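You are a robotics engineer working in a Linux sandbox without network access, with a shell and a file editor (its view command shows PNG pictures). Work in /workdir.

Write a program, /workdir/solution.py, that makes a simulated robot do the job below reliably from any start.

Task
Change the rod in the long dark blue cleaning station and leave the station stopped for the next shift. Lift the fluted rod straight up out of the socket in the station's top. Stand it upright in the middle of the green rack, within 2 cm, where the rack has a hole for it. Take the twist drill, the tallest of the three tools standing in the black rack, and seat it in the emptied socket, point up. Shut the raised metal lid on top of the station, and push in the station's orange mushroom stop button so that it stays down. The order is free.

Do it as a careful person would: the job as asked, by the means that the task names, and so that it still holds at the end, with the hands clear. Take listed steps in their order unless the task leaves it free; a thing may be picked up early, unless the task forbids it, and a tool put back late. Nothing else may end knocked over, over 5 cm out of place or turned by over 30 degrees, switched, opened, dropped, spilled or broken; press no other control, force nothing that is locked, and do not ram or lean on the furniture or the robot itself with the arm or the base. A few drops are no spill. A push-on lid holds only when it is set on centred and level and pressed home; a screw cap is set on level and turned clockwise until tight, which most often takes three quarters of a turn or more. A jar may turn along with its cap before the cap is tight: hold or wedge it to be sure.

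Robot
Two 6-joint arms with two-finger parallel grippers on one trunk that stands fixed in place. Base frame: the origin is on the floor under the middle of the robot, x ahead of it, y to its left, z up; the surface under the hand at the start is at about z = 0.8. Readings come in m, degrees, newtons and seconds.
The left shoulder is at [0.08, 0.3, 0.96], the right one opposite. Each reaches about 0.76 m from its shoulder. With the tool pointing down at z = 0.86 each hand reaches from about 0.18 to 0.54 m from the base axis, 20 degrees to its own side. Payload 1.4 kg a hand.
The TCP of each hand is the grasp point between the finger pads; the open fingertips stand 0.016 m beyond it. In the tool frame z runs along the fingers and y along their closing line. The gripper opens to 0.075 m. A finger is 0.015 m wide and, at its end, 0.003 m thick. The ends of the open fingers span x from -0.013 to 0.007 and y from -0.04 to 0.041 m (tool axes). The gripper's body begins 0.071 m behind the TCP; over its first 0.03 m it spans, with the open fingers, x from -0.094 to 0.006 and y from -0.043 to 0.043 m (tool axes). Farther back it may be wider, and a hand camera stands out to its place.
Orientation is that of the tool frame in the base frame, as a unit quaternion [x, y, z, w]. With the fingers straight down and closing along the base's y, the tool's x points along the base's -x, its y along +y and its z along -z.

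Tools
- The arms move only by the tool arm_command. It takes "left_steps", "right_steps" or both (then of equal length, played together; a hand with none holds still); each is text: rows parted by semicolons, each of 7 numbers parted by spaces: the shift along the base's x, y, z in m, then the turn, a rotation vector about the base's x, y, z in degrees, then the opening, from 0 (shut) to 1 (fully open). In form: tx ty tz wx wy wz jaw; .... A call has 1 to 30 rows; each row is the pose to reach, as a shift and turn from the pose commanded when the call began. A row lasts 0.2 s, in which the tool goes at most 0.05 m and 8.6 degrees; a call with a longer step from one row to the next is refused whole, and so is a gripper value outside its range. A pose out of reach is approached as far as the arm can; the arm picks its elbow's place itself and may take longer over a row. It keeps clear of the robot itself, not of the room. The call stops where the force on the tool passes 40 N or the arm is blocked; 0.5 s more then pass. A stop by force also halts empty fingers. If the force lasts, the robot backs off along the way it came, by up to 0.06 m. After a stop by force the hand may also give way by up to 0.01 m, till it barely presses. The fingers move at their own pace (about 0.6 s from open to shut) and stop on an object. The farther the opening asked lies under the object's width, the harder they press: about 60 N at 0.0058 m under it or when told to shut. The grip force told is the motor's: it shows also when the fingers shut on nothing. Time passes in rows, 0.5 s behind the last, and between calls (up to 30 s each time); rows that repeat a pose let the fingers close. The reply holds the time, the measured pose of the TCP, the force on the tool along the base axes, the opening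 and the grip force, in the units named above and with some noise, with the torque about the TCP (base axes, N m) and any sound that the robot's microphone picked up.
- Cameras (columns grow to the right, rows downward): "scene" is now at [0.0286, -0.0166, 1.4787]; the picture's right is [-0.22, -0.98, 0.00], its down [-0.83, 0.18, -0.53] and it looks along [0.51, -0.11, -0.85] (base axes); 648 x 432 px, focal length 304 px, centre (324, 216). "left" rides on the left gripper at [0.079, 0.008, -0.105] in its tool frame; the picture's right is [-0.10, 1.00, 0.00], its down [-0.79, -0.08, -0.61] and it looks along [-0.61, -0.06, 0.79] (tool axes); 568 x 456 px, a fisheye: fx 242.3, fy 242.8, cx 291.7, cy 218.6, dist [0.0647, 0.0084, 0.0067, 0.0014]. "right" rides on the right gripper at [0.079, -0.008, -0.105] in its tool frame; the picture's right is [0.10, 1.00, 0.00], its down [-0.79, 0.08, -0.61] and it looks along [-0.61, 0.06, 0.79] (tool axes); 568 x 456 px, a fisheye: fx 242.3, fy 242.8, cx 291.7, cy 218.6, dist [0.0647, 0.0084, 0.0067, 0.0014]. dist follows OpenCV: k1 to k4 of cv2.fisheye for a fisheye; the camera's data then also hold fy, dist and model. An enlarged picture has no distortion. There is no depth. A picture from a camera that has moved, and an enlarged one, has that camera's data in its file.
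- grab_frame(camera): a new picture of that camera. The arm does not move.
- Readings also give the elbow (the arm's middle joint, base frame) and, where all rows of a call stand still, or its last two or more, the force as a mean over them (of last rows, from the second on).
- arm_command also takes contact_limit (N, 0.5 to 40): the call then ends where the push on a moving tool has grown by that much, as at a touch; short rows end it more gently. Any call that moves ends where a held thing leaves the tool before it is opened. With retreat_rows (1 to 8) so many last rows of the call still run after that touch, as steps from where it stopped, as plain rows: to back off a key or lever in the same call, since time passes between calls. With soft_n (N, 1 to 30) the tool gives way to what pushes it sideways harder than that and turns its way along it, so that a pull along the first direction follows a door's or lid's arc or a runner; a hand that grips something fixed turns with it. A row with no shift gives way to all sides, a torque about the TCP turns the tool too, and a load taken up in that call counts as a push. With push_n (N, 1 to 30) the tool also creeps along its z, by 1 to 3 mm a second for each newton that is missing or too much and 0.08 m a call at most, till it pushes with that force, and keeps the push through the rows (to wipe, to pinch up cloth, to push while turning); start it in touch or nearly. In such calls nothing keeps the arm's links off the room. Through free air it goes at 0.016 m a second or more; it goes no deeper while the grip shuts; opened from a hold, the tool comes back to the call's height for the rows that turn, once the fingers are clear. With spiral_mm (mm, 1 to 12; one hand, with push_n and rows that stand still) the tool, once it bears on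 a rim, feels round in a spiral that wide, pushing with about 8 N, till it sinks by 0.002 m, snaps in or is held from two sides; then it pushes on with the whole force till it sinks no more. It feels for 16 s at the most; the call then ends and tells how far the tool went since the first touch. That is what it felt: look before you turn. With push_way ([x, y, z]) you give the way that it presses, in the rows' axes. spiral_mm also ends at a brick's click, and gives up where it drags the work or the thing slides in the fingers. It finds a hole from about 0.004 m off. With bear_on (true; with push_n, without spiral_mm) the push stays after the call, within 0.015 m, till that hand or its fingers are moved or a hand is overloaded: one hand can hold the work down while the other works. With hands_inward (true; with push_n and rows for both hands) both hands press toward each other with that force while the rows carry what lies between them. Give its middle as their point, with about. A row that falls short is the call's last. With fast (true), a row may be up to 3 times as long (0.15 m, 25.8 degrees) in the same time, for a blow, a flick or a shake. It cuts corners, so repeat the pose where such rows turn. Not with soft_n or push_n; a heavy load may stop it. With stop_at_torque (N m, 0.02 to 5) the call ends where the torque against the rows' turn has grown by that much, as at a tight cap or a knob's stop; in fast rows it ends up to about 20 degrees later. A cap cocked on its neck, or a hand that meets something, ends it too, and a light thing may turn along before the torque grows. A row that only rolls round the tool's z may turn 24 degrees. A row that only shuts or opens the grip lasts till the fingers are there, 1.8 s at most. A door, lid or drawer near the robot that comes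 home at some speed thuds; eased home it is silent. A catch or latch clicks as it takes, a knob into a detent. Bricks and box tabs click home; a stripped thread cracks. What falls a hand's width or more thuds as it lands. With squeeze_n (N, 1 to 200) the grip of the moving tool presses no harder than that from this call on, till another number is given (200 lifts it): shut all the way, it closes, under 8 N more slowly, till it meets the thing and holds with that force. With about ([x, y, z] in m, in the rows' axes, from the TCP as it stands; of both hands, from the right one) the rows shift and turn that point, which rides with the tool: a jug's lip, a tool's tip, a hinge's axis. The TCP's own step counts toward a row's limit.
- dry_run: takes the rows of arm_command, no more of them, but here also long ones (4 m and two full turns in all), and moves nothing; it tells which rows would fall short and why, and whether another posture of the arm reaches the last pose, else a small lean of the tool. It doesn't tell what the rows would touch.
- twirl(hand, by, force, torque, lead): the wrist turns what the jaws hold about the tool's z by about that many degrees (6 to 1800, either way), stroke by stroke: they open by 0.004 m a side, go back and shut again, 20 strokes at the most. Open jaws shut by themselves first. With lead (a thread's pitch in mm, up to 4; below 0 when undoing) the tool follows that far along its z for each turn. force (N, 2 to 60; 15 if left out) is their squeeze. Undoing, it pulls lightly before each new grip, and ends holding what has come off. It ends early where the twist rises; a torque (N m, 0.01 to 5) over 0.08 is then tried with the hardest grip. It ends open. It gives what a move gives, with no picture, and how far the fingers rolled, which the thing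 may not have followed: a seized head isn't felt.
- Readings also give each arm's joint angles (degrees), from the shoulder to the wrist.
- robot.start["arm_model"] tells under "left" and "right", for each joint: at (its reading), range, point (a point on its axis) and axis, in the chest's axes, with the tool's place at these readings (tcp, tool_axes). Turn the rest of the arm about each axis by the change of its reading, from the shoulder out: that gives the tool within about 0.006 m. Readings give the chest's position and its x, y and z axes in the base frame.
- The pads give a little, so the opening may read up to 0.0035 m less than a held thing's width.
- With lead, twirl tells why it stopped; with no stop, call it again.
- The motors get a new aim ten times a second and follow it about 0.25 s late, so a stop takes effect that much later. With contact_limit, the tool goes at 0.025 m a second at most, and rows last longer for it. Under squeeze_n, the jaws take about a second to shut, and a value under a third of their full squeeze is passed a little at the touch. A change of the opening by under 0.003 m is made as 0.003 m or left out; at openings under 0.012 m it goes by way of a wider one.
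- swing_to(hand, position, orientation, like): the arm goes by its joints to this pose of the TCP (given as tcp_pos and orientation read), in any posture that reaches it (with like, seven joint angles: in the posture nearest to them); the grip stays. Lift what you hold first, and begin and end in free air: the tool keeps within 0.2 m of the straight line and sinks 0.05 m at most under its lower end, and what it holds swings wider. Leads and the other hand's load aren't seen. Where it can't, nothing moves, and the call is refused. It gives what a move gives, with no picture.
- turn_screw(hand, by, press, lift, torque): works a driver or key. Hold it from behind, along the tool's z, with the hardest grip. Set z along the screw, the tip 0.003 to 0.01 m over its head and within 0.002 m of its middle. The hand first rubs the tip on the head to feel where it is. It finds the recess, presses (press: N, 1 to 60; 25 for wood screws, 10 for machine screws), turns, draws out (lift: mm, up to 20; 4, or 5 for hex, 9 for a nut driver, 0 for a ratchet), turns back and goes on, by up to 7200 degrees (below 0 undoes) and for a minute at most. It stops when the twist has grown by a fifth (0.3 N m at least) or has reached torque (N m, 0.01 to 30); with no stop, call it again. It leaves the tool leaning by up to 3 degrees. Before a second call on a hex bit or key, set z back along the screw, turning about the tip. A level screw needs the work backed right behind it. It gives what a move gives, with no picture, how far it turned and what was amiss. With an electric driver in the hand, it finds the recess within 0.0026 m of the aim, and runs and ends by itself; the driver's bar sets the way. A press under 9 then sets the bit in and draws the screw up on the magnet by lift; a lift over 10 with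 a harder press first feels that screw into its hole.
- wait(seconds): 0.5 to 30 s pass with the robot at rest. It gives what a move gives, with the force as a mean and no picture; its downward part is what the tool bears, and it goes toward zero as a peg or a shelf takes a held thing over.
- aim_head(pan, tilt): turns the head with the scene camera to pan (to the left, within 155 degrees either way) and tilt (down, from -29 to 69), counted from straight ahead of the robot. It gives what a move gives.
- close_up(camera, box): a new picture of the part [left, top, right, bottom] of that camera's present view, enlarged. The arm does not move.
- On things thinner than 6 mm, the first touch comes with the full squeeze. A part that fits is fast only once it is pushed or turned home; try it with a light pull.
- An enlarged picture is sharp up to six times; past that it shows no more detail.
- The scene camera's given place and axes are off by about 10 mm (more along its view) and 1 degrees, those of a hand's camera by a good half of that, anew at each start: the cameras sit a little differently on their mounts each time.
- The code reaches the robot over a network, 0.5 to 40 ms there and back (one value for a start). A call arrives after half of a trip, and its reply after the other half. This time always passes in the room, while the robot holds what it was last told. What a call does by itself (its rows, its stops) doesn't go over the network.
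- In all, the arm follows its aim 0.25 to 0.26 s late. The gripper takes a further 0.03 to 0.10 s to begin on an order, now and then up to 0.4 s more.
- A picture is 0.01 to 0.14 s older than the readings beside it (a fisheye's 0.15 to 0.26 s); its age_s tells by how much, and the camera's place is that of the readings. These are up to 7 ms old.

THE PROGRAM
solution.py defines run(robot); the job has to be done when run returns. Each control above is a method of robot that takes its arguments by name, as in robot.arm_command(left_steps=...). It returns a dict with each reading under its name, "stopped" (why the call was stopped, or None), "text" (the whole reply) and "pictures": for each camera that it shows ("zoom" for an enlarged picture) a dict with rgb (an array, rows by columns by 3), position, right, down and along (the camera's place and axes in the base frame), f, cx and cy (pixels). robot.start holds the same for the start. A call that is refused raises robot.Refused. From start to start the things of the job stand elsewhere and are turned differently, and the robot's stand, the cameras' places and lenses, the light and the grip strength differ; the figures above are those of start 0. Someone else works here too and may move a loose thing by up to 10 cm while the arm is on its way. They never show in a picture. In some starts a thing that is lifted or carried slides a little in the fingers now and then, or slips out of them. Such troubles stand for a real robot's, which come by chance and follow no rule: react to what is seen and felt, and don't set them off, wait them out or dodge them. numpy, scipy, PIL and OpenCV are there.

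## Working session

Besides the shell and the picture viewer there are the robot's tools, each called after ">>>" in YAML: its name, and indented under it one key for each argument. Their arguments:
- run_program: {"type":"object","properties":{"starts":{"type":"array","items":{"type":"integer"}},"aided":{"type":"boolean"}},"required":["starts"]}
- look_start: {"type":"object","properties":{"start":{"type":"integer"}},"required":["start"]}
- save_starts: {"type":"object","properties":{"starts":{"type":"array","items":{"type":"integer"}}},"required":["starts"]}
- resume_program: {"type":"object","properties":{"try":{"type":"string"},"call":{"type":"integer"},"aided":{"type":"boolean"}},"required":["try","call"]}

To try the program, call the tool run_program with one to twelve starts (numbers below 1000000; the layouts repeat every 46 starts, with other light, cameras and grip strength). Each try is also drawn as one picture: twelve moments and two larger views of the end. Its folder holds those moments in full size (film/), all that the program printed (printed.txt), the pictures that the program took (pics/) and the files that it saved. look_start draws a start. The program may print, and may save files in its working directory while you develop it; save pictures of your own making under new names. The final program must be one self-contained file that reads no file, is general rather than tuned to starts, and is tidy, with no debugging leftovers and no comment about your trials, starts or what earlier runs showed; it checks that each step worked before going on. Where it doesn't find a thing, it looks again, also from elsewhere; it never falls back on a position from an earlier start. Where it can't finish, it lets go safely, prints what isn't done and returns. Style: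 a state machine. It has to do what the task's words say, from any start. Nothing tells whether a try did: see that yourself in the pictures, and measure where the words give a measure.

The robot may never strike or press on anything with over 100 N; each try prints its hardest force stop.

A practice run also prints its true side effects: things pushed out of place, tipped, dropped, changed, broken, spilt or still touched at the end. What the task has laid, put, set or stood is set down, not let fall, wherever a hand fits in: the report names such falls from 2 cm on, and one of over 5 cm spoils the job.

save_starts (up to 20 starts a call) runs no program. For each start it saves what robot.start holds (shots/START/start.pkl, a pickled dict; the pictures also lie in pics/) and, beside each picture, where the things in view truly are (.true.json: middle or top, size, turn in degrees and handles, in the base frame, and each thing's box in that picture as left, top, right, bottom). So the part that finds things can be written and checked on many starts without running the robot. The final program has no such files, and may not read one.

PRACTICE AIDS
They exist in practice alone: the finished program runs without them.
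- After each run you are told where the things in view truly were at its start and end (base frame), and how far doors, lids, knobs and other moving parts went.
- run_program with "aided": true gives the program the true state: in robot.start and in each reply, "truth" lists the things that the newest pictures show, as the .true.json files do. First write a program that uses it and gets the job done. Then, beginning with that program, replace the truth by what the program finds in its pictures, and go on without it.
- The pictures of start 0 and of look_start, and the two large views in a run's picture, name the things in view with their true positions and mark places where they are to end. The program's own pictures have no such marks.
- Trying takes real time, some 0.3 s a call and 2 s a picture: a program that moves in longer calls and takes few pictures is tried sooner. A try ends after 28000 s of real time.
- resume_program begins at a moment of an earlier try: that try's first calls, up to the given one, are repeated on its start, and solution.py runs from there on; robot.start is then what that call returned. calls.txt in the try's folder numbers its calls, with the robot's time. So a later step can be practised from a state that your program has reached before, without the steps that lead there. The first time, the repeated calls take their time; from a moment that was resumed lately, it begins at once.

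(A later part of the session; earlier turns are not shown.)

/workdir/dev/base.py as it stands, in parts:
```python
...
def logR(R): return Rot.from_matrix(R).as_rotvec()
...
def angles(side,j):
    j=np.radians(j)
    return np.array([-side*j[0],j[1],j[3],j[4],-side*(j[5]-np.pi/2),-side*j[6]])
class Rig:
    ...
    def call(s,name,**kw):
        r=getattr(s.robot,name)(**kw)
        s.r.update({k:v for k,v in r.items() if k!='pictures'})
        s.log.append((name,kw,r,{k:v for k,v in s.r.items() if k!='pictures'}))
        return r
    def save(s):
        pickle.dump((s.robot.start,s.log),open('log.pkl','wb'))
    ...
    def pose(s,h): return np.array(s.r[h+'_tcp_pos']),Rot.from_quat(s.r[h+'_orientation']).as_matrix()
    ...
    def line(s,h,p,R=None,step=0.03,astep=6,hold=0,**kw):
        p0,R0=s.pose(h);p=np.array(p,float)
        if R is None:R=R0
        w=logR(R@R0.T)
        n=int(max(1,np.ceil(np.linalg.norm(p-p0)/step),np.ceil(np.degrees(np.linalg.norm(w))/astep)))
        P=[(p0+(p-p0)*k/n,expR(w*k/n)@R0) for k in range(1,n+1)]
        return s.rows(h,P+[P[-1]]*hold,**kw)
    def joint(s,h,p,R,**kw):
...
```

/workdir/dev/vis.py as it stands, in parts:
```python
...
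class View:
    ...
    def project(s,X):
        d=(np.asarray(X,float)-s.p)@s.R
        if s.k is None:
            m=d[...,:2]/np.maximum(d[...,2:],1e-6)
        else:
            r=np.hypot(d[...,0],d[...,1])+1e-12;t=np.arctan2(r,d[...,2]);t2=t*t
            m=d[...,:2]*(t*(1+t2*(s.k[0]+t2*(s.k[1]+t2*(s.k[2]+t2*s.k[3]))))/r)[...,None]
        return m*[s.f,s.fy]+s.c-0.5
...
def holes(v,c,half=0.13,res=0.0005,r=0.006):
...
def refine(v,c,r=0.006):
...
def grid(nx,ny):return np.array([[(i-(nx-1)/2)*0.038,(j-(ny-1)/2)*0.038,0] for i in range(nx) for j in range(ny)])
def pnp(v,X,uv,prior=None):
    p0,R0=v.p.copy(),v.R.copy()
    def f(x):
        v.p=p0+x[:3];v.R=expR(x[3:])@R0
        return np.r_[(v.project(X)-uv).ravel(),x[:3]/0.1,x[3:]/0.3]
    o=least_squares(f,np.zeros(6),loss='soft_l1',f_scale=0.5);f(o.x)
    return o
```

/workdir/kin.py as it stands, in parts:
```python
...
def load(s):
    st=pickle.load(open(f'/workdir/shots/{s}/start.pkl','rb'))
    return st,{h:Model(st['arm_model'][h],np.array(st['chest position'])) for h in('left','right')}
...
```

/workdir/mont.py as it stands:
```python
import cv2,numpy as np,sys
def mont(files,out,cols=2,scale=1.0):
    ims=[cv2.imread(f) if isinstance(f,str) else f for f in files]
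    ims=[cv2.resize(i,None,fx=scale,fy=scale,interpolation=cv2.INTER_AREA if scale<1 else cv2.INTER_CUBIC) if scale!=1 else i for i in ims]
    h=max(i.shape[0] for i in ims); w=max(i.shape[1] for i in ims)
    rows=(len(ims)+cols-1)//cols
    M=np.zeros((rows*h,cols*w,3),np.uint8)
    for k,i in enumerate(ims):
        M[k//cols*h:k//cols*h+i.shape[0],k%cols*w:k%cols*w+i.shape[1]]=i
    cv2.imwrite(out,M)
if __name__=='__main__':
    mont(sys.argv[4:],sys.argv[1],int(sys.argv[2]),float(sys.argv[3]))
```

>>> run_program:
  starts: [2,6,13,34]
  aided: true

```text
start 2: the program ran to its end; ended at 64 s after 31 calls; force stops 0; side effects: none; picture: runs/006_start2/film.png
truly, at the start (base frame, m): fluted ball-nose rod middle [0.742, 0.061, 0.906], turned 0.0 degrees; finished rod rack middle [0.308, 0.12, 0.817], turned 165.0 degrees; carbide drill middle [0.408, -0.119, 0.852], turned 141.0 degrees; station rod socket top [0.742, 0.061, 0.856], turned 0.0 degrees; demagnetiser lid middle [0.764, 0.01, 0.946], turned to 105.0 degrees (shut 0.0, open 105.0); station emergency stop middle [0.696, -0.337, 0.899], slid to 0.0 (shut 0.0, open 0.006); thick end mill middle [0.493, 0.348, 0.81], turned -90.0 degrees; red rod tray middle [0.493, 0.36, 0.808], turned 0.0 degrees; green rod tray middle [0.493, 0.22, 0.808], turned 0.0 degrees; grey rod tray middle [0.535, -0.32, 0.808], turned 0.0 degrees; carbide rod blank middle [0.535, -0.358, 0.809], turned -90.0 degrees; short end mill middle [0.281, 0.167, 0.844], turned 165.0 degrees; short end mill middle [0.446, -0.119, 0.844], turned -125.0 degrees; incoming rod rack middle [0.408, -0.1, 0.817], turned 0.0 degrees; short end mill middle [0.37, -0.081, 0.844], turned 47.0 degrees
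truly, at the end (base frame, m): fluted ball-nose rod middle [0.742, 0.061, 0.906], turned 0.0 degrees; finished rod rack middle [0.308, 0.12, 0.817], turned 165.0 degrees; carbide drill middle [0.408, -0.119, 0.852], turned 141.0 degrees; station rod socket top [0.742, 0.061, 0.856], turned 0.0 degrees; demagnetiser lid middle [0.764, 0.01, 0.946], turned to 105.0 degrees (shut 0.0, open 105.0); station emergency stop middle [0.696, -0.337, 0.899], slid to 0.0 (shut 0.0, open 0.006); red rod tray middle [0.493, 0.36, 0.808], turned 0.0 degrees; thick end mill middle [0.493, 0.348, 0.81], turned -90.0 degrees; carbide rod blank middle [0.535, -0.358, 0.809], turned -90.0 degrees; short end mill middle [0.281, 0.167, 0.844], turned 165.0 degrees; tube cap middle [0.5, -0.865, 0.901], turned 0.0 degrees; grey rod tray middle [0.535, -0.32, 0.808], turned 0.0 degrees; packing tube middle [0.5, -0.865, 0.85], turned 0.0 degrees
truly, parts that move: demagnetiser lid turns from 0 (shut) to 105 (open) degrees: 105 at the start, 105 to 105 on the way, 105 at the end; station emergency stop slides from 0 (shut) to 6 (open) mm: 0 at the start, 0 to 0 on the way, 0 at the end

start 6: the program ran to its end; ended at 125 s after 83 calls; force stops 0; side effects: none; picture: runs/006_start6/film.png
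truly, at the start (base frame, m): fluted ball-nose rod middle [0.742, 0.061, 0.906], turned 0.0 degrees; finished rod rack middle [0.373, 0.115, 0.817], turned 126.0 degrees; carbide drill middle [0.45, -0.184, 0.852], turned 141.0 degrees; station rod socket top [0.742, 0.061, 0.856], turned 0.0 degrees; demagnetiser lid middle [0.764, 0.01, 0.946], turned to 105.0 degrees (shut 0.0, open 105.0); station emergency stop middle [0.696, -0.337, 0.899], slid to 0.0 (shut 0.0, open 0.006); short end mill middle [0.382, 0.168, 0.844], turned 126.0 degrees; short end mill middle [0.488, -0.184, 0.844], turned -125.0 degrees; thick end mill middle [0.535, 0.283, 0.81], turned -90.0 degrees; red rod tray middle [0.535, 0.295, 0.808], turned 0.0 degrees; grey rod tray middle [0.535, -0.32, 0.808], turned 0.0 degrees; incoming rod rack middle [0.45, -0.165, 0.817], turned 0.0 degrees; short end mill middle [0.412, -0.146, 0.844], turned 47.0 degrees; carbide rod blank middle [0.535, -0.358, 0.809], turned -90.0 degrees; green rod tray middle [0.535, 0.155, 0.808], turned 0.0 degrees; blow button middle [0.761, -0.372, 0.882], slid to -0.0 (shut 0.0, open 0.004)
truly, at the end (base frame, m): fluted ball-nose rod middle [0.742, 0.061, 0.906], turned 0.0 degrees; finished rod rack middle [0.373, 0.115, 0.817], turned 126.0 degrees; carbide drill middle [0.45, -0.184, 0.852], turned 141.0 degrees; station rod socket top [0.742, 0.061, 0.856], turned 0.0 degrees; demagnetiser lid middle [0.764, 0.01, 0.946], turned to 105.0 degrees (shut 0.0, open 105.0); station emergency stop middle [0.696, -0.337, 0.899], slid to 0.0 (shut 0.0, open 0.006); carbide rod blank middle [0.535, -0.358, 0.809], turned -90.0 degrees; tube cap middle [0.5, -0.865, 0.901], turned 0.0 degrees; grey rod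 tray middle [0.535, -0.32, 0.808], turned 0.0 degrees; red rod tray middle [0.535, 0.295, 0.808], turned 0.0 degrees; short end mill middle [0.382, 0.168, 0.844], turned 126.0 degrees; thick end mill middle [0.535, 0.283, 0.81], turned -90.0 degrees; packing tube middle [0.5, -0.865, 0.85], turned 0.0 degrees; tube cap middle [0.55, -0.865, 0.901], turned 0.0 degrees
truly, parts that move: demagnetiser lid turns from 0 (shut) to 105 (open) degrees: 105 at the start, 105 to 105 on the way, 105 at the end; station emergency stop slides from 0 (shut) to 6 (open) mm: 0 at the start, 0 to 0 on the way, 0 at the end; blow button slides from 0 (shut) to 4 (open) mm: -0 at the start, -0 to -0 on the way, -0 at the end; stop button slides from 0 (shut) to 4 (open) mm: -0 at the start, -0 to -0 on the way, -0 at the end; station power selector turns from 0 (shut) to 60 (open) degrees: 60 at the start, 60 to 60 on the way, 60 at the end; reset button slides from 0 (shut) to 4 (open) mm: -0 at the start, -0 to -0 on the way, -0 at the end; demag button slides from 0 (shut) to 4 (open) mm: -0 at the start, -0 to -0 on the way, -0 at the end

start 13: the program ran to its end; ended at 88 s after 57 calls; force stops 0; side effects: none; picture: runs/006_start13/film.png
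truly, at the start (base frame, m): fluted ball-nose rod middle [0.742, 0.061, 0.906], turned 0.0 degrees; finished rod rack middle [0.364, 0.076, 0.817], turned 159.0 degrees; carbide drill middle [0.415, -0.119, 0.852], turned 141.0 degrees; station rod socket top [0.742, 0.061, 0.856], turned 0.0 degrees; demagnetiser lid middle [0.764, 0.01, 0.946], turned to 105.0 degrees (shut 0.0, open 105.0); station emergency stop middle [0.696, -0.337, 0.899], slid to 0.0 (shut 0.0, open 0.006); thick end mill middle [0.5, 0.348, 0.81], turned -90.0 degrees; red rod tray middle [0.5, 0.36, 0.808], turned 0.0 degrees; green rod tray middle [0.5, 0.22, 0.808], turned 0.0 degrees; grey rod tray middle [0.535, -0.32, 0.808], turned 0.0 degrees; carbide rod blank middle [0.535, -0.358, 0.809], turned -90.0 degrees; short end mill middle [0.342, 0.125, 0.844], turned 159.0 degrees; short end mill middle [0.453, -0.119, 0.844], turned -125.0 degrees; incoming rod rack middle [0.415, -0.1, 0.817], turned 0.0 degrees; short end mill middle [0.377, -0.081, 0.844], turned 47.0 degrees
truly, at the end (base frame, m): fluted ball-nose rod middle [0.742, 0.061, 0.906], turned 0.0 degrees; finished rod rack middle [0.364, 0.076, 0.817], turned 159.0 degrees; carbide drill middle [0.415, -0.119, 0.852], turned 141.0 degrees; station rod socket top [0.742, 0.061, 0.856], turned 0.0 degrees; demagnetiser lid middle [0.764, 0.01, 0.946], turned to 105.0 degrees (shut 0.0, open 105.0); station emergency stop middle [0.696, -0.337, 0.899], slid to 0.0 (shut 0.0, open 0.006); red rod tray middle [0.5, 0.36, 0.808], turned 0.0 degrees; thick end mill middle [0.5, 0.348, 0.81], turned -90.0 degrees; carbide rod blank middle [0.535, -0.358, 0.809], turned -90.0 degrees; tube cap middle [0.5, -0.865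, 0.901], turned 0.0 degrees; grey rod tray middle [0.535, -0.32, 0.808], turned 0.0 degrees; packing tube middle [0.5, -0.865, 0.85], turned 0.0 degrees
truly, parts that move: demagnetiser lid turns from 0 (shut) to 105 (open) degrees: 105 at the start, 105 to 105 on the way, 105 at the end; station emergency stop slides from 0 (shut) to 6 (open) mm: 0 at the start, 0 to 0 on the way, 0 at the end; stop button slides from 0 (shut) to 4 (open) mm: -0 at the start, -0 to -0 on the way, -0 at the end; reset button slides from 0 (shut) to 4 (open) mm: -0 at the start, -0 to -0 on the way, -0 at the end

start 34: the program ran to its end; ended at 81 s after 55 calls; force stops 0; side effects: none; picture: runs/006_start34/film.png
truly, at the start (base frame, m): fluted ball-nose rod middle [0.742, 0.161, 0.906], turned 0.0 degrees; finished rod rack middle [0.394, 0.175, 0.817], turned -80.0 degrees; carbide drill middle [0.408, -0.019, 0.852], turned 141.0 degrees; station rod socket top [0.742, 0.161, 0.856], turned 0.0 degrees; demagnetiser lid middle [0.764, 0.11, 0.946], turned to 105.0 degrees (shut 0.0, open 105.0); station emergency stop middle [0.696, -0.237, 0.899], slid to 0.0 (shut 0.0, open 0.006); green rod tray middle [0.493, 0.32, 0.808], turned 0.0 degrees; carbide rod blank middle [0.535, -0.258, 0.809], turned -90.0 degrees; short end mill middle [0.363, 0.131, 0.844], turned -80.0 degrees; grey rod tray middle [0.535, -0.22, 0.808], turned 0.0 degrees; thick end mill middle [0.493, 0.448, 0.81], turned -90.0 degrees; red rod tray middle [0.493, 0.46, 0.808], turned 0.0 degrees; short end mill middle [0.37, 0.019, 0.844], turned 47.0 degrees; short end mill middle [0.446, -0.019, 0.844], turned -125.0 degrees; incoming rod rack middle [0.408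, 0.0, 0.817], turned 0.0 degrees
truly, at the end (base frame, m): fluted ball-nose rod middle [0.742, 0.161, 0.906], turned 0.0 degrees; finished rod rack middle [0.394, 0.175, 0.817], turned -80.0 degrees; carbide drill middle [0.408, -0.019, 0.852], turned 141.0 degrees; station rod socket top [0.742, 0.161, 0.856], turned 0.0 degrees; demagnetiser lid middle [0.764, 0.11, 0.946], turned to 105.0 degrees (shut 0.0, open 105.0); station emergency stop middle [0.696, -0.237, 0.899], slid to 0.0 (shut 0.0, open 0.006); thick end mill middle [0.493, 0.448, 0.81], turned -90.0 degrees; red rod tray middle [0.493, 0.46, 0.808], turned 0.0 degrees; tube cap middle [0.5, -0.765, 0.901], turned 0.0 degrees; packing tube middle [0.5, -0.765, 0.85], turned 0.0 degrees; tube cap middle [0.55, -0.765, 0.901], turned 0.0 degrees; green rod tray middle [0.493, 0.32, 0.808], turned 0.0 degrees; packing tube middle [0.55, -0.765, 0.85], turned 0.0 degrees; tube stand middle [0.55, -0.765, 0.82], turned 0.0 degrees; tube cap middle [0.6, -0.765, 0.901], turned 0.0 degrees
truly, parts that move: demagnetiser lid turns from 0 (shut) to 105 (open) degrees: 105 at the start, 105 to 105 on the way, 105 at the end; station emergency stop slides from 0 (shut) to 6 (open) mm: 0 at the start, 0 to 0 on the way, 0 at the end; stop button slides from 0 (shut) to 4 (open) mm: -0 at the start, -0 to -0 on the way, -0 at the end; reset button slides from 0 (shut) to 4 (open) mm: -0 at the start, -0 to -0 on the way, -0 at the end
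```

```bash
cd /workdir; cat > dev/an2.py <<'E'
import sys;sys.path.insert(0,'/workdir/dev');sys.path.insert(0,'/workdir')
from vis import *
def obs(run):
  st,log=pickle.load(open(run+'/log.pkl','rb'))
  T=st['truth'];T=T['things'] if isinstance(T,dict) else T
  racks=[]
  for nm,n,skip in(('incoming rod rack',4,(2,5,9)),('finished rod rack',3,(6,))):
    t=[t for t in T if t['name']==nm][0];B=np.array(t['centre'])+[0,0,0.017]
    racks.append((B,np.radians(t['yaw']),grid(3,n)))
  mills=np.array([t['centre'][:2] for t in T if 'short' in t['name'] or 'drill' in t['name']])
  out=[];prev={}
  for name,kw,r,full in log:
    if name=='arm_command':
        for h in('left','right'):
            a=angles(1 if h=='left' else -1,full[h+'_joint angles'])
            if h+'_steps' in kw: prev[h]=(prev.get(h,(a,a))[1],a)
    if name!='grab_frame':continue
    h=kw['camera']
    for k,(B,yaw,G0) in enumerate(racks):
        v=View(r['pictures'][h]);p0,R0=v.p.copy(),v.R.copy();G=G0@Rz(yaw).T+B
        if np.linalg.norm(v.p-B)>0.4:continue
        H,S=holes(v,B);best=None
        for a in np.radians(np.arange(-8,9,2)):
          for sc in (0.85,0.9,0.95,1,1.05,1.1,1.15):
            Gr=(G-B)@Rz(a).T*sc
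            for hh in H:
                for gg in Gr:
                    t=hh-gg
                    if np.linalg.norm(t-B)>0.04:continue
                    D=np.linalg.norm(H[:,None]-(Gr+t)[None],axis=2);sc_=np.exp(-(D.min(0)/0.005)**2).sum()
                    if best is None or sc_>best[0]:best=(sc_,D)
        if best is None:continue
        D=best[1];ok=D.min(0)<0.008
        if ok.sum()<5:continue
        pnp(v,G[ok],v.project(H[D.argmin(0)[ok]]))
        for it in range(2):
            rs=[(i,refine(v,g)) for i,g in enumerate(G) if np.linalg.norm(mills-g[:2],axis=1).min()>0.01];rs=[(i,x) for i,x in rs if x and x[2]>0.75]
            if len(rs)<6:break
            idx=[i for i,x in rs];uv=v.project(np.array([x[0] for g,x in rs]));o=pnp(v,G[idx],uv)
        if len(rs)<6 or np.std(o.fun[:-6])>0.2:continue
        pic={a:b for a,b in r['pictures'][h].items() if a!='rgb'}
        out.append(dict(h=h,k=k,G=G0[idx],uv=uv,pic=pic,full=full,p=v.p,R=v.R,p0=p0,R0=R0,prev=prev[h][0],r=np.median([x[1] for g,x in rs])))
  return racks,out
if __name__=='__main__':
  for run in sys.argv[1:]:
    racks,out=obs(run);pickle.dump((racks,out),open(run+'/obs.pkl','wb'))
    print(run)
    for o in out[::3]:
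        h=o['h'];full=o['full'];E=o['R']@o['R0'].T;Rt=Rot.from_quat(full[h+'_orientation']).as_matrix();tcp=np.array(full[h+'_tcp_pos'])
        print(h[0],o['k'],len(o['G']),'r %.2f'%(1000*o['r']),'dtcp',np.round(1000*(o['p']+E@(tcp-o['p0'])-tcp),1),'tool',np.round(np.degrees(Rt.T@logR(E)),1),np.round(np.degrees(angles(1 if h=='left' else -1,full[h+'_joint angles']))))
E
python3 dev/an2.py runs/006_start6 runs/006_start13 runs/006_start34 runs/006_start2 runs/005_start1
```

```text
runs/006_start6
l 0 9 r 5.32 dtcp [ 9.8 17.1 -9.6] tool [-3.4  1.9  0.4] [-60.  40.  56.  49. -24. -30.]
l 0 8 r 5.42 dtcp [ 9.7 14.7 -9.7] tool [ 0.1  4.2 -1.1] [-62.  34.  69.  43.  -3.  24.]
l 1 8 r 5.53 dtcp [ 5.7 10.9 -3. ] tool [-3.3  1.4 -0.9] [-31.   3. 102.  52. -15. -33.]
l 1 8 r 5.40 dtcp [ 4.9 16.3 -3.3] tool [-3.4  0.4  0.5] [-41.  -8. 127.  35. -34. -49.]
l 1 8 r 5.51 dtcp [ 3.4  8.1 -0.7] tool [-2.6  2.7 -1.3] [-24.  19.  91.  60.  -7.  -7.]
r 0 9 r 5.55 dtcp [-2.9 10.9 -1.5] tool [-1.8  1.8 -1.6] [15. 19. 80. 75. 14. 64.]
r 1 8 r 5.49 dtcp [-7.7 -7.  -7.6] tool [-1.9  1.5 -1.8] [53. 36. 55. 60. -1. -2.]
r 1 8 r 5.37 dtcp [-5.9 -1.9 -9.9] tool [-1.2  1.8 -2. ] [ 56.   2. 110.  23.  24.  23.]
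r 0 9 r 5.49 dtcp [-7.5  7.6 -2.9] tool [-1.7  2.  -1.8] [26. 18. 82. 68. 17. 54.]
r 1 8 r 5.51 dtcp [ -2.4 -11.5  -7.2] tool [-1.4  0.9 -1.3] [ 41.  29.  73.  44. -21. -27.]
r 0 8 r 5.56 dtcp [-7.   5.5 -4.4] tool [-2.2  1.8 -2.2] [ 21.  11. 103.  37.  18.  28.]
r 1 8 r 5.30 dtcp [-4.8 -7.8 -9.4] tool [-1.4  1.9 -2.1] [ 62.  11. 101.  25.   5.   5.]
runs/006_start13
l 0 9 r 5.32 dtcp [-6.9  6.  -0.6] tool [-0.6 -1.5  1.6] [-59.  22.  85.  38. -24. -30.]
l 1 7 r 5.40 dtcp [6.1 1.5 3.7] tool [-1.7 -0.2  0.9] [-28.   8. 104.  65.  21.  83.]
l 0 8 r 5.48 dtcp [-9.3 -0.1  3.9] tool [ 0.  -1.6  1.5] [-44.  36.  67.  69. -15. -57.]
r 1 7 r 5.31 dtcp [-0.8 -0.2  1.2] tool [-1.6  0.4  2.2] [24. 16. 97. 40.  4.  9.]
r 1 8 r 5.28 dtcp [-2.4  0.9 -4.9] tool [-1.3  1.1  1.2] [ 45.   1. 113.  32.  17.  28.]
r 0 8 r 5.23 dtcp [-3.7  5.   0.2] tool [-1.8 -0.1  2.7] [  9. -21. 137.  14. -20. -16.]
r 1 8 r 5.30 dtcp [-4.4  4.5 -1.8] tool [-1.9 -0.5  2.5] [ 26.  13.  90.  53. -11. -24.]
r 0 8 r 5.52 dtcp [-0.8 -0.9 -2. ] tool [-0.8  1.6  1. ] [ 30.  -9. 125.  28.  19.  52.]
r 1 6 r 5.55 dtcp [-34.7  12.7  -3. ] tool [0.  1.8 1.6] [38. 20. 81. 72. 19. 66.]
r 0 7 r 5.65 dtcp [-0.9 -5.2 -2.9] tool [-0.9  1.   3.5] [47. 27. 78. 52.  5. 12.]
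r 0 8 r 5.70 dtcp [-6.6 -2.4 -2.7] tool [-1.  -2.7  3.1] [ 32.  20.  89.  66.  -9. -79.]
runs/006_start34
l 0 9 r 5.46 dtcp [-8.5  6.4  0.7] tool [-0.2 -1.1  4.8] [-37.  41.  44.  84.  -9. -38.]
l 1 8 r 5.30 dtcp [-3.4 -0.5  4.1] tool [-0.5 -0.7  4.5] [-24. -25. 132.  31.  -2.  -2.]
l 1 8 r 5.48 dtcp [6.5 1.7 1.2] tool [-2.4 -0.8  4.9] [-22.  12.  95.  66.  12.  60.]
l 1 8 r 5.39 dtcp [ 9.  -0.1  0.5] tool [-2.3  0.9  5. ] [-11.  34.  63.  80.  27.  85.]
l 0 9 r 5.21 dtcp [-11.3   2.7  -5. ] tool [-0.3 -0.1  5.6] [-60.  25.  76.  65. -38. -69.]
l 0 7 r 5.25 dtcp [ 1.2 13.  -0.3] tool [-0.8 -1.4  5.1] [-29.  -1. 119.  21.  11.  13.]
l 0 8 r 5.25 dtcp [-6.5  6.9 -0.6] tool [-0.2 -1.   4. ] [-46.  16.  88.  58. -16. -40.]
l 1 8 r 5.41 dtcp [-13.7  -4.2   1.3] tool [ 0.7 -1.6  5.4] [-30.  24.  83.  60. -13. -44.]
l 0 7 r 5.45 dtcp [6.1 6.3 1.1] tool [-1.8 -1.3  4.5] [-41.  15.  89.  57.   8.  36.]
l 1 8 r 5.28 dtcp [-11.8  -2.2  -1.8] tool [ 1.3 -0.9  5. ] [-39.  21.  82.  65. -20. -59.]
l 1 8 r 5.38 dtcp [ 8.8 -3.1  2.3] tool [-2.2  0.4  5.3] [-17.  38.  57.  83.  15.  85.]
runs/006_start2
l 0 9 r 5.25 dtcp [13.2 13.6 -7.6] tool [-2.3  3.3  0.1] [-60.  22.  86.  38. -24. -31.]
l 1 7 r 5.40 dtcp [-1.3 -2.5  0.6] tool [ 2.6  0.  -3.5] [-24.  -6. 117.  67.  22.  87.]
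l 0 7 r 5.35 dtcp [ 9.5  9.3 -6.4] tool [-0.1  4.  -1.9] [-43.  11. 106.  20.   2.   3.]
l 0 8 r 5.34 dtcp [14.3 16.8 -3.4] tool [-3.   2.5 -0.9] [-55.  35.  59.  69. -19. -48.]
r 0 7 r 5.64 dtcp [-7.6 -6.2  1.2] tool [ 0.1 -1.3  0.8] [25. 15. 98. 41.  4.  9.]
runs/005_start1
l 0 7 r 5.62 dtcp [-7.8 -3.7 -0.1] tool [-1.1 -1.4  1.1] [-54.  50.  39.  70.  -1.  -3.]
l 0 8 r 5.56 dtcp [-10.5  -6.3   0.1] tool [ 0.6 -1.3  0.3] [-60.  34.  69.  52. -27. -44.]
l 0 7 r 5.39 dtcp [-11.7  -5.7   0.3] tool [ 0.5 -1.2  0.1] [-67.  23.  91.  32. -40. -45.]
l 0 7 r 5.65 dtcp [-9.1 -4.3 -0. ] tool [-1.  -1.5  1.3] [-54.  48.  42.  69.  -1.  -3.]
```

```bash
cd /workdir; cat > dev/fit1.py <<'E'
import sys;sys.path.insert(0,'/workdir/dev');sys.path.insert(0,'/workdir')
from vis import *
def chain(sd,a):
    p,R,P=fk(sd,a)
    y=Rz(a[0])[:,1];R4=Rz(a[0])@Ry(a[1]+a[2]+a[3])
    A=np.array([[0,0,1],y,y,y,R4[:,0],R[:,2]]);O=np.array([[0.06,0.3*sd,0.96],P[0],P[1],P[2],P[3],P[3]])
    return p,R,O,A
def grav(sd,a):
    p,R,O,A=chain(sd,a)
    C=[(O[1]+O[2])/2,(O[2]+O[3])/2,(O[3]+O[4])/2,O[4],p+R@[-0.04,0,-0.085]];M=[1.47,0.98,0.47,0.40,0.75]
    return np.array([0]+[sum(np.cross(c-O[i],[0,0,-9.81*m])@A[i] for c,m in zip(C[i-1:],M[i-1:])) for i in range(1,6)])
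runs=sys.argv[2:];mode=sys.argv[1]
D=[]
for ri,run in enumerate(runs):
    racks,out=pickle.load(open(run+'/obs.pkl','rb'))
    for o in out:
        h=o['h'];sd=1 if h=='left' else -1;full=o['full'];a=angles(sd,full[h+'_joint angles'])
        p,R,O,A=chain(sd,a)
        if np.linalg.norm(o['p']-o['p0'])>0.033:continue
        D.append(dict(run=ri,sd=sd,k=o['k'],a=a,O=O,A=A,R=R,p=p,tau=grav(sd,a),dp=o['p']-o['p0'],dr=logR(o['R']@o['R0'].T),c=o['p0'],B=racks[o['k']][0],mv=np.sign(a-o['prev'])))
arms=sorted(set((d['run'],d['sd']) for d in D));nA=len(arms)
NS=18
n=nA*12+len(runs)*6+NS
rows=[];rhs=[]
def tw(O,A,c):return np.vstack([np.cross(A,c-O).T,A.T])
for d in D:
    M=np.zeros((6,n));i=arms.index((d['run'],d['sd']))*12;J=tw(d['O'],d['A'],d['c'])
    M[:,i:i+6]=J;M[:3,i+6:i+9]=d['R'];M[3:,i+9:i+12]=d['R']
    j=nA*12+d['run']*6+d['k']*3;M[0,j]=M[1,j+1]=1;M[:,j+2]=tw(d['B'][None],np.array([[0,0,1.]]),d['c'])[:,0]
    if 's' in mode:M[:,-18:-12]=J*d['tau']
    if 'b' in mode:M[:,-12:-6]=J*np.tanh(d['tau']/0.03)
    if 'm' in mode:M[:,-6:]=J*d['mv']
    rows.append(M);rhs.append(np.r_[d['dp'],d['dr']])
A=np.array(rows);b=np.array(rhs);W=np.array([1/0.0007]*3+[1/0.003]*3)
pr=np.r_[np.tile([0.03]*6+[0.005]*3+[0.01]*3,nA),np.tile([0.0003,0.0003,0.001,0.0003,0.0003,0.005],len(runs)),[0.1]*NS]
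w=np.ones(len(D))
for it in range(6):
    x=np.linalg.lstsq(np.vstack([(A*W[None,:,None]*w[:,None,None]).reshape(-1,n),np.diag(1/pr)]),np.r_[(b*W*w[:,None]).ravel(),np.zeros(n)],rcond=None)[0]
    res=b-A@x;w=1/np.sqrt(1+((res*W)**2).mean(1)/4)
print(mode,'n',len(D),'rms mm',np.round(1000*np.sqrt((res[:,:3]**2).mean(0)),2),'deg',np.round(np.degrees(np.sqrt((res[:,3:]**2).mean(0))),2))
for i,k in enumerate(arms):print(k,sum((d['run'],d['sd'])==k for d in D),np.round(np.degrees(x[i*12:i*12+6]),2),np.round(1000*x[i*12+6:i*12+9],1),np.round(np.degrees(x[i*12+9:i*12+12]),2))
print(np.round(np.degrees(x[-18:]).reshape(3,6),3))
if 'v' in mode:
    for d,r in zip(D,res):print(d['run'],d['sd'],d['k'],np.round(1000*r[:3],1),np.round(np.degrees(d['R'].T@r[3:]),2),np.round(d['tau'],2),d['mv'])
E
for m in x s sb sbm; do python3 dev/fit1.py $m runs/006_start6 runs/006_start13 runs/006_start34 runs/006_start2 runs/005_start1; done
```

```text
x n 123 rms mm [1.51 2.59 2.3 ] deg [0.39 0.33 0.52]
(0, -1) 21 [-0.58 -0.07  0.37  0.06 -1.37 -1.89] [ 6.2  2.2 -1.4] [-0.71  0.9  -0.26]
(0, 1) 13 [ 0.67  1.39 -1.25  3.45 -1.85 -0.77] [-3.8  3.7  2.9] [ 0.31 -0.16 -0.19]
(1, -1) 24 [-1.23 -0.13  0.93  0.16 -2.1   1.39] [-0.6  1.5 -0.4] [-0.06 -0.47  0.12]
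(1, 1) 8 [-0.46 -0.43  0.85 -1.16 -0.71  1.22] [ 7.4  3.5 -4.8] [-0.5  -0.73  0.05]
(2, -1) 2 [ 0.01 -0.95  0.54  0.33 -0.6  -0.33] [-4.9  1.8  9.5] [ 1.33  0.24 -0.08]
(2, 1) 31 [-0.86 -1.27  1.3  -1.5  -0.41  3.83] [ 5.8  4.4 -0.9] [-0.94  0.24  0.34]
(3, -1) 2 [-0.66 -0.23  0.02  0.   -0.39 -0.32] [10.3  2.5 -2.5] [ 0.05 -0.55 -0.12]
(3, 1) 12 [ 1.53  1.93 -0.5   2.24  0.47 -0.34] [-11.7   2.9  -2.6] [ 0.1   0.12 -0.16]
(4, 1) 10 [-1.41 -0.8   1.2  -2.09 -1.21  0.19] [ 4.4 -1.5 -2. ] [-0.65  0.55  0.05]
[[-0. -0. -0. -0. -0. -0.]
 [-0. -0. -0. -0. -0. -0.]
 [-0. -0. -0. -0. -0. -0.]]
s n 123 rms mm [1.59 2.52 2.22] deg [0.36 0.28 0.51]
(0, -1) 21 [-0.56 -0.44 -0.02  0.2  -1.38 -1.88] [6.5 2.1 1.1] [-0.74  0.42 -0.26]
(0, 1) 13 [ 0.68  0.86 -1.32  3.38 -2.   -0.85] [-4.3  3.1  4.8] [ 0.39 -0.56 -0.19]
(1, -1) 24 [-1.23 -0.55  0.56  0.41 -2.09  1.41] [-0.4  1.5  2.4] [-0.05 -0.91  0.13]
(1, 1) 8 [-0.46 -0.85  0.4  -0.84 -0.61  1.16] [ 7.7  3.3 -1.8] [-0.6  -1.16  0.05]
(2, -1) 2 [ 0.06 -1.35  0.15  0.3   0.05 -0.14] [-4.5  2.1 11.1] [ 0.73 -0.07 -0.07]
(2, 1) 31 [-0.85 -1.65  0.76 -1.04 -0.43  3.82] [6.3 4.2 2.4] [-0.88 -0.11  0.35]
(3, -1) 2 [-0.64 -0.63 -0.3  -0.33 -0.21 -0.26] [11.5  2.2 -1.1] [-0.03 -0.67 -0.11]
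(3, 1) 12 [ 1.55  1.55 -0.94  2.53  0.61 -0.38] [-11.2   2.9   0.5] [-0.01 -0.35 -0.16]
(4, 1) 10 [-1.44 -1.13  0.78 -2.07 -1.35  0.1 ] [ 4.8 -1.3 -0.3] [-0.6   0.12  0.03]
[[-0.     0.043 -0.012  0.925  1.854  6.222]
 [-0.    -0.    -0.    -0.    -0.    -0.   ]
 [-0.    -0.    -0.    -0.     0.     0.   ]]
sb n 123 rms mm [1.59 2.51 2.22] deg [0.36 0.28 0.5 ]
(0, -1) 21 [-0.55  0.03 -0.05  0.19 -1.37 -1.84] [6.5 2.1 1.1] [-0.74  0.42 -0.26]
(0, 1) 13 [ 0.67  1.33 -1.33  3.34 -2.01 -0.84] [-4.4  3.1  4.8] [ 0.39 -0.55 -0.19]
(1, -1) 24 [-1.23 -0.07  0.53  0.37 -2.09  1.41] [-0.4  1.5  2.4] [-0.06 -0.89  0.13]
(1, 1) 8 [-0.46 -0.39  0.4  -0.89 -0.62  1.16] [ 7.6  3.3 -1.8] [-0.59 -1.16  0.05]
(2, -1) 2 [ 0.02 -0.91  0.2   0.28  0.03 -0.11] [-4.7  2.5 11.2] [ 0.74 -0.12 -0.07]
(2, 1) 31 [-0.85 -1.17  0.72 -1.06 -0.43  3.83] [6.3 4.2 2.4] [-0.87 -0.12  0.35]
(3, -1) 2 [-0.65 -0.21 -0.26 -0.37 -0.22 -0.27] [11.3  2.3 -1. ] [-0.03 -0.67 -0.11]
(3, 1) 12 [ 1.55  2.02 -0.99  2.53  0.6  -0.4 ] [-11.1   2.8   0.6] [-0.   -0.34 -0.17]
(4, 1) 10 [-1.44 -0.66  0.77 -2.11 -1.35  0.1 ] [ 4.8 -1.3 -0.4] [-0.61  0.13  0.03]
[[ 0.     0.044 -0.021  0.916  1.819  0.082]
 [ 0.    -0.481  0.075  0.04   0.006  0.957]
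 [ 0.    -0.    -0.    -0.     0.    -0.   ]]
sbm n 123 rms mm [1.43 1.89 2.13] deg [0.36 0.28 0.38]
(0, -1) 21 [-0.5  -0.1  -0.    0.03 -1.49 -1.79] [6.5 2.1 0. ] [-0.61  0.6  -0.24]
(0, 1) 13 [ 0.56  1.35 -1.3   3.01 -1.97 -0.85] [-4.   3.4  2.3] [ 0.4  -0.37 -0.19]
(1, -1) 24 [-1.14 -0.26  0.75  0.09 -2.02  1.57] [-1.6  1.9  1.1] [-0.07 -0.71  0.13]
(1, 1) 8 [-0.55 -0.4   0.68 -1.37 -0.62  0.97] [ 6.9  3.8 -4.8] [-0.59 -1.   -0.  ]
(2, -1) 2 [ 0.29 -1.09  0.26 -0.12 -0.07 -0.14] [-4.   2.2 10. ] [ 0.86  0.33 -0.07]
(2, 1) 31 [-0.86 -0.93  0.16 -1.01 -0.39  3.93] [8.1 3.7 1.2] [-0.82 -0.    0.38]
(3, -1) 2 [-0.46 -0.02 -0.02 -0.81 -0.26  0.01] [ 9.7  2.7 -3.7] [ 0.03 -0.72 -0.09]
(3, 1) 12 [ 1.46  1.87 -1.03  2.47  0.62 -0.68] [-11.8   2.7   0.1] [-0.04 -0.24 -0.23]
(4, 1) 10 [-1.39 -0.44  0.51 -2.35 -1.33  0.04] [ 5.8 -1.8 -3.4] [-0.54  0.37  0.06]
[[ 0.     0.048  0.029  0.651  1.122  0.05 ]
 [-0.    -0.403 -0.052 -0.044 -0.009  0.926]
 [-0.261 -0.139 -0.199 -0.132 -0.12  -0.36 ]]
```

```bash
cd /workdir; python3 dev/fit1.py sbmv runs/006_start6 runs/006_start13 runs/006_start34 runs/006_start2 runs/005_start1 | grep -E "^(2 1|0 -1|4 1) " | cut -c1-48
```

```text
0 -1 0 [ 0.6 -0.4  1.1] [-0.24 -0.35  0.68] [ 0.
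0 -1 1 [ 0.  -0.5 -3.9] [ 0.21 -0.13  0.05] [ 0.
0 -1 0 [0.2 1.  0.7] [-0.49 -0.1   0.44] [ 0.   
0 -1 1 [ 0.1 -0.5 -1.7] [0.1  0.15 0.07] [ 0.   
0 -1 0 [1.2 0.2 1.4] [-0.35 -0.14  0.04] [ 0.   
0 -1 1 [-2.8  1.2 -1.2] [-0.02  0.46 -0.03] [ 0.
0 -1 0 [ 0.6 -1.2 -0.2] [ 0.12 -0.21  0.08] [ 0.
0 -1 0 [-1.4  0.  -1.5] [ 0.23  0.07 -0.42] [ 0.
0 -1 1 [-1.   0.4 -1.4] [ 0.11  0.06 -0.5 ] [ 0.
0 -1 0 [0.3 0.8 1. ] [-0.45  0.08  0.19] [ 0.   
0 -1 1 [-0.   0.5  0.9] [ 0.31  0.35 -0.39] [ 0.
0 -1 0 [-0.9 -0.8  0.6] [-0.17  0.02  0.25] [ 0.
0 -1 1 [-1.1 -1.7 -0.5] [ 0.1   0.49 -0.54] [ 0.
0 -1 0 [ 0.3  0.5 -0. ] [-0.13 -0.58 -0.16] [ 0.
0 -1 1 [ 1.6 -1.6 -0.2] [ 0.22  0.1  -0.38] [ 0.
0 -1 0 [-0.5 -0.1  1.3] [ 0.3  -0.07  0.33] [ 0.
0 -1 1 [-2.2  1.6  5.6] [-0.01  0.25 -0.65] [ 0.
0 -1 0 [ 1.1 -0.9  1.3] [-0.4  -0.09  0.09] [ 0.
0 -1 1 [ 0.8 -0.6 -2.7] [0.66 0.02 0.25] [ 0.   
0 -1 0 [ 0.1 -0.3  0.9] [-0.26 -0.22  0.16] [ 0.
0 -1 1 [-0.3  0.9 -0.7] [ 0.37  0.33 -0.12] [ 0.
2 1 0 [ 0.7  2.8 -0.9] [-0.28  0.17 -0.11] [ 0. 
2 1 1 [-0.5  4.5 -1.1] [ 0.12 -0.04  0.1 ] [ 0. 
2 1 0 [-0.1 -6.1  8.6] [-0.07  0.79 -0.41] [ 0. 
2 1 1 [ 1.  -5.5  7. ] [ 0.09  0.6  -0.22] [ 0. 
2 1 0 [-0.6  0.3  0.3] [-0.57 -0.45  0.68] [ 0. 
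2 1 0 [-4.7 -5.6  3.1] [-0.94  0.84 -0.69] [ 0. 
2 1 1 [-0.6 -0.4 -0.3] [-0.12 -0.26 -0.38] [ 0. 
2 1 0 [ 2.7  2.8 -1.9] [0.11 0.19 0.62] [ 0.    
2 1 0 [-1.3  1.2  0.3] [-0.29  0.09 -0.92] [ 0. 
2 1 1 [-1.6  0.5  1.4] [-0.42  0.23 -0.65] [ 0. 
2 1 0 [3.7 2.6 1.4] [0.47 0.57 1.07] [ 0.    5.4
2 1 1 [-0.7  0.2  0.7] [-0.3   0.2  -0.63] [ 0. 
2 1 0 [-0.4  0.3 -3.2] [-0.78  0.19  1.32] [ 0. 
2 1 1 [ 0.6 -0.1 -2.8] [-0.86  0.33  1.28] [ 0. 
2 1 1 [-3.4  4.8  0.2] [-0.13 -0.58  0.41] [ 0. 
2 1 0 [2.2 6.1 0.2] [ 0.22 -0.54 -0.1 ] [ 0.    
2 1 0 [-0.4 -0.6  0.4] [0.41 0.02 0.37] [0.   7.
2 1 1 [-0.4 -0.8 -0.4] [ 0.4  -0.09  0.52] [0.  
2 1 0 [ 2.3 -0.1 -1.1] [-0.28 -0.01 -0.82] [ 0. 
2 1 1 [ 1.9  1.4 -1.6] [-0.06 -0.1  -0.57] [ 0. 
2 1 0 [-2.5 -2.8  0.1] [ 0.15 -0.09 -0.04] [ 0. 
2 1 1 [-3.  -1.9 -0.6] [ 0.45 -0.26  0.1 ] [ 0. 
2 1 0 [-1.1  0.4 -0.7] [-0.42  0.1  -0.7 ] [ 0. 
2 1 1 [1.2 1.1 3.3] [ 0.41 -0.09  0.26] [ 0.    
2 1 0 [ 1.4  1.2 -1.2] [-0.01 -0.31 -0.05] [ 0. 
2 1 1 [ 0.1 -1.6  1. ] [0.39 0.01 0.92] [ 0.    
2 1 0 [-0.8 -2.1 -1.7] [0.3  0.06 0.23] [0.   8.
2 1 1 [-1.5 -0.7 -2.8] [ 0.65 -0.11  0.36] [0.  
2 1 0 [-0.3 -2.5  0.4] [0.   0.61 0.12] [ 0.    
2 1 0 [-1.2 -1.3  0.7] [-0.06 -0.04 -0.2 ] [ 0. 
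2 1 1 [-0.8 -1.7  0.5] [-0.01 -0.06 -0.06] [ 0. 
4 1 0 [-0.9 -0.6 -1.7] [ 0.16 -0.23 -0.35] [ 0. 
4 1 0 [-0.  1. -2.] [ 0.19  0.59 -0.01] [ 0.   1
4 1 0 [-0.8 -1.2  0.3] [-0.15  0.02 -0.13] [0.  
4 1 0 [-0.   1.  -0.7] [ 0.12  0.12 -0.3 ] [ 0. 
4 1 0 [-0.   0.2  0.8] [-0.29 -0.1   0.37] [ 0. 
4 1 0 [-0.9 -0.7  2.1] [-0.08 -0.12  0.27] [ 0. 
4 1 0 [-0.3  0.2 -0.1] [-0.07  0.    0.01] [0.  
4 1 0 [-0.5  0.2  0.5] [-0.   -0.05  0.19] [0.  
4 1 0 [1.9 2.1 3.4] [-0.05 -0.15  1.07] [ 0.    
4 1 0 [ 0.3  1.7 -1.5] [ 0.27 -0.03 -0.61] [ 0. 
```

```bash
cd /workdir; cat > solution.py <<'E'
import sys; sys.path.insert(0,'/workdir/dev')
from vis import *
def zoom(g,cam,X,half,pic=None):
    if pic is None: pic=g.call('grab_frame',camera=cam)['pictures'][cam]
    u,v=View(pic).project(X);H,W=pic['rgb'].shape[:2]
    u=np.clip(u,half,W-half);v=np.clip(v,half,H-half)
    g.call('close_up',camera=cam,box=[int(u-half),int(v-half),int(u+half),int(v+half)]);return pic
def run(robot):
    g=Rig(robot);S=np.array([0.742,0.061,0.877]);E=np.array([0.696,-0.337,0.904])
    for h in('left','right'):
        p,R=g.pose(h);g.line(h,p+[0,0,0.1])
    R=pose(-19,15);d=np.array([np.cos(-0.33),np.sin(-0.33),0])
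    g.joint('left',S-0.1*d+[0,0,0.13],pose(-19,30));g.call('wait',seconds=0.5)
    pic=zoom(g,'left',S+[0,-0.03,0.05],110)
    g.joint('left',S-0.05*d+[0,0,0.09],R);g.call('wait',seconds=0.5)
    pic=zoom(g,'left',S,50)
    p,R=g.pose('left');zoom(g,'left',p,90,pic)
    g.line('left',p,R,jaw=0.15,hold=4);g.call('wait',seconds=0.5);zoom(g,'left',p,60)
    g.joint('right',E+[-0.04,0,0.07],pose(-3,35),jaw=0);g.call('wait',seconds=0.5)
    zoom(g,'right',E,80)
    g.line('right',[0.55,-0.2,0.95],pose(60,10));g.call('wait',seconds=0.5)
    pic=zoom(g,'right',S+[0,-0.05,0.06],80)
    zoom(g,'right',g.pose('left')[0]-0.08*d,80,pic)
    g.save()
E
```

```text
(no output)
```

>>> run_program:
  starts: [1]
  aided: true

```text
start 1: the program ran to its end; ended at 19 s after 24 calls; force stops 0; side effects: none; picture: runs/007_start1/film.png
truly, at the start (base frame, m): fluted ball-nose rod middle [0.742, 0.061, 0.906], turned 0.0 degrees; finished rod rack middle [0.28, 0.128, 0.817], turned 49.0 degrees; carbide drill middle [0.366, -0.119, 0.852], turned 141.0 degrees; station rod socket top [0.742, 0.061, 0.856], turned 0.0 degrees; demagnetiser lid middle [0.764, 0.01, 0.946], turned to 105.0 degrees (shut 0.0, open 105.0); station emergency stop middle [0.696, -0.337, 0.899], slid to 0.0 (shut 0.0, open 0.006); thick end mill middle [0.451, 0.348, 0.81], turned -90.0 degrees; red rod tray middle [0.451, 0.36, 0.808], turned 0.0 degrees; green rod tray middle [0.451, 0.22, 0.808], turned 0.0 degrees; grey rod tray middle [0.535, -0.32, 0.808], turned 0.0 degrees; carbide rod blank middle [0.535, -0.358, 0.809], turned -90.0 degrees; short end mill middle [0.334, 0.131, 0.844], turned 49.0 degrees; short end mill middle [0.404, -0.119, 0.844], turned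 -125.0 degrees; incoming rod rack middle [0.366, -0.1, 0.817], turned 0.0 degrees; short end mill middle [0.328, -0.081, 0.844], turned 47.0 degrees
truly, at the end (base frame, m): fluted ball-nose rod middle [0.742, 0.061, 0.906], turned 0.0 degrees; finished rod rack middle [0.28, 0.128, 0.817], turned 49.0 degrees; carbide drill middle [0.366, -0.119, 0.852], turned 141.0 degrees; station rod socket top [0.742, 0.061, 0.856], turned 0.0 degrees; demagnetiser lid middle [0.764, 0.01, 0.946], turned to 105.0 degrees (shut 0.0, open 105.0); station emergency stop middle [0.696, -0.337, 0.899], slid to 0.0 (shut 0.0, open 0.006); grey rod tray middle [0.535, -0.32, 0.808], turned 0.0 degrees; short end mill middle [0.404, -0.119, 0.844], turned -125.0 degrees; carbide rod blank middle [0.535, -0.358, 0.809], turned -90.0 degrees; incoming rod rack middle [0.366, -0.1, 0.817], turned 0.0 degrees; short end mill middle [0.328, -0.081, 0.844], turned 47.0 degrees; green rod tray middle [0.451, 0.22, 0.808], turned 0.0 degrees; station power selector middle [0.862, -0.35, 0.895], turned to 60.0 degrees (shut 0.0, open 60.0); steel setting block middle [1.018, 0.032, 0.811], turned 0.0 degrees; short end mill middle [0.334, 0.131, 0.844], turned 49.0 degrees; thick end mill middle [0.451, 0.348, 0.81], turned -90.0 degrees
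truly, parts that move: demagnetiser lid turns from 0 (shut) to 105 (open) degrees: 105 at the start, 105 to 105 on the way, 105 at the end; station emergency stop slides from 0 (shut) to 6 (open) mm: 0 at the start, 0 to 0 on the way, 0 at the end; reset button slides from 0 (shut) to 4 (open) mm: -0 at the start, -0 to -0 on the way, -0 at the end; station power selector turns from 0 (shut) to 60 (open) degrees: 60 at the start, 60 to 60 on the way, 60 at the end; stop button slides from 0 (shut) to 4 (open) mm: -0 at the start, -0 to -0 on the way, -0 at the end; blow button slides from 0 (shut) to 4 (open) mm: -0 at the start, -0 to -0 on the way, -0 at the end; demag button slides from 0 (shut) to 4 (open) mm: -0 at the start, -0 to -0 on the way, -0 at the end
```

```bash
cd /workdir; r=$(ls -d runs/*|tail -1); ls $r/pics/*.png | tail -12;  python3 mont.py pics/m.png 3 0.85 $(ls $r/pics/*.png | tail -12 | sed '6d;8d;10d')
```

```text
runs/007_start1/pics/006_left.png
runs/007_start1/pics/007_zoom.png
runs/007_start1/pics/010_left.png
runs/007_start1/pics/011_zoom.png
runs/007_start1/pics/012_zoom.png
runs/007_start1/pics/016_left.png
runs/007_start1/pics/017_zoom.png
runs/007_start1/pics/020_right.png
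runs/007_start1/pics/021_zoom.png
runs/007_start1/pics/025_right.png
runs/007_start1/pics/026_zoom.png
runs/007_start1/pics/027_zoom.png
```

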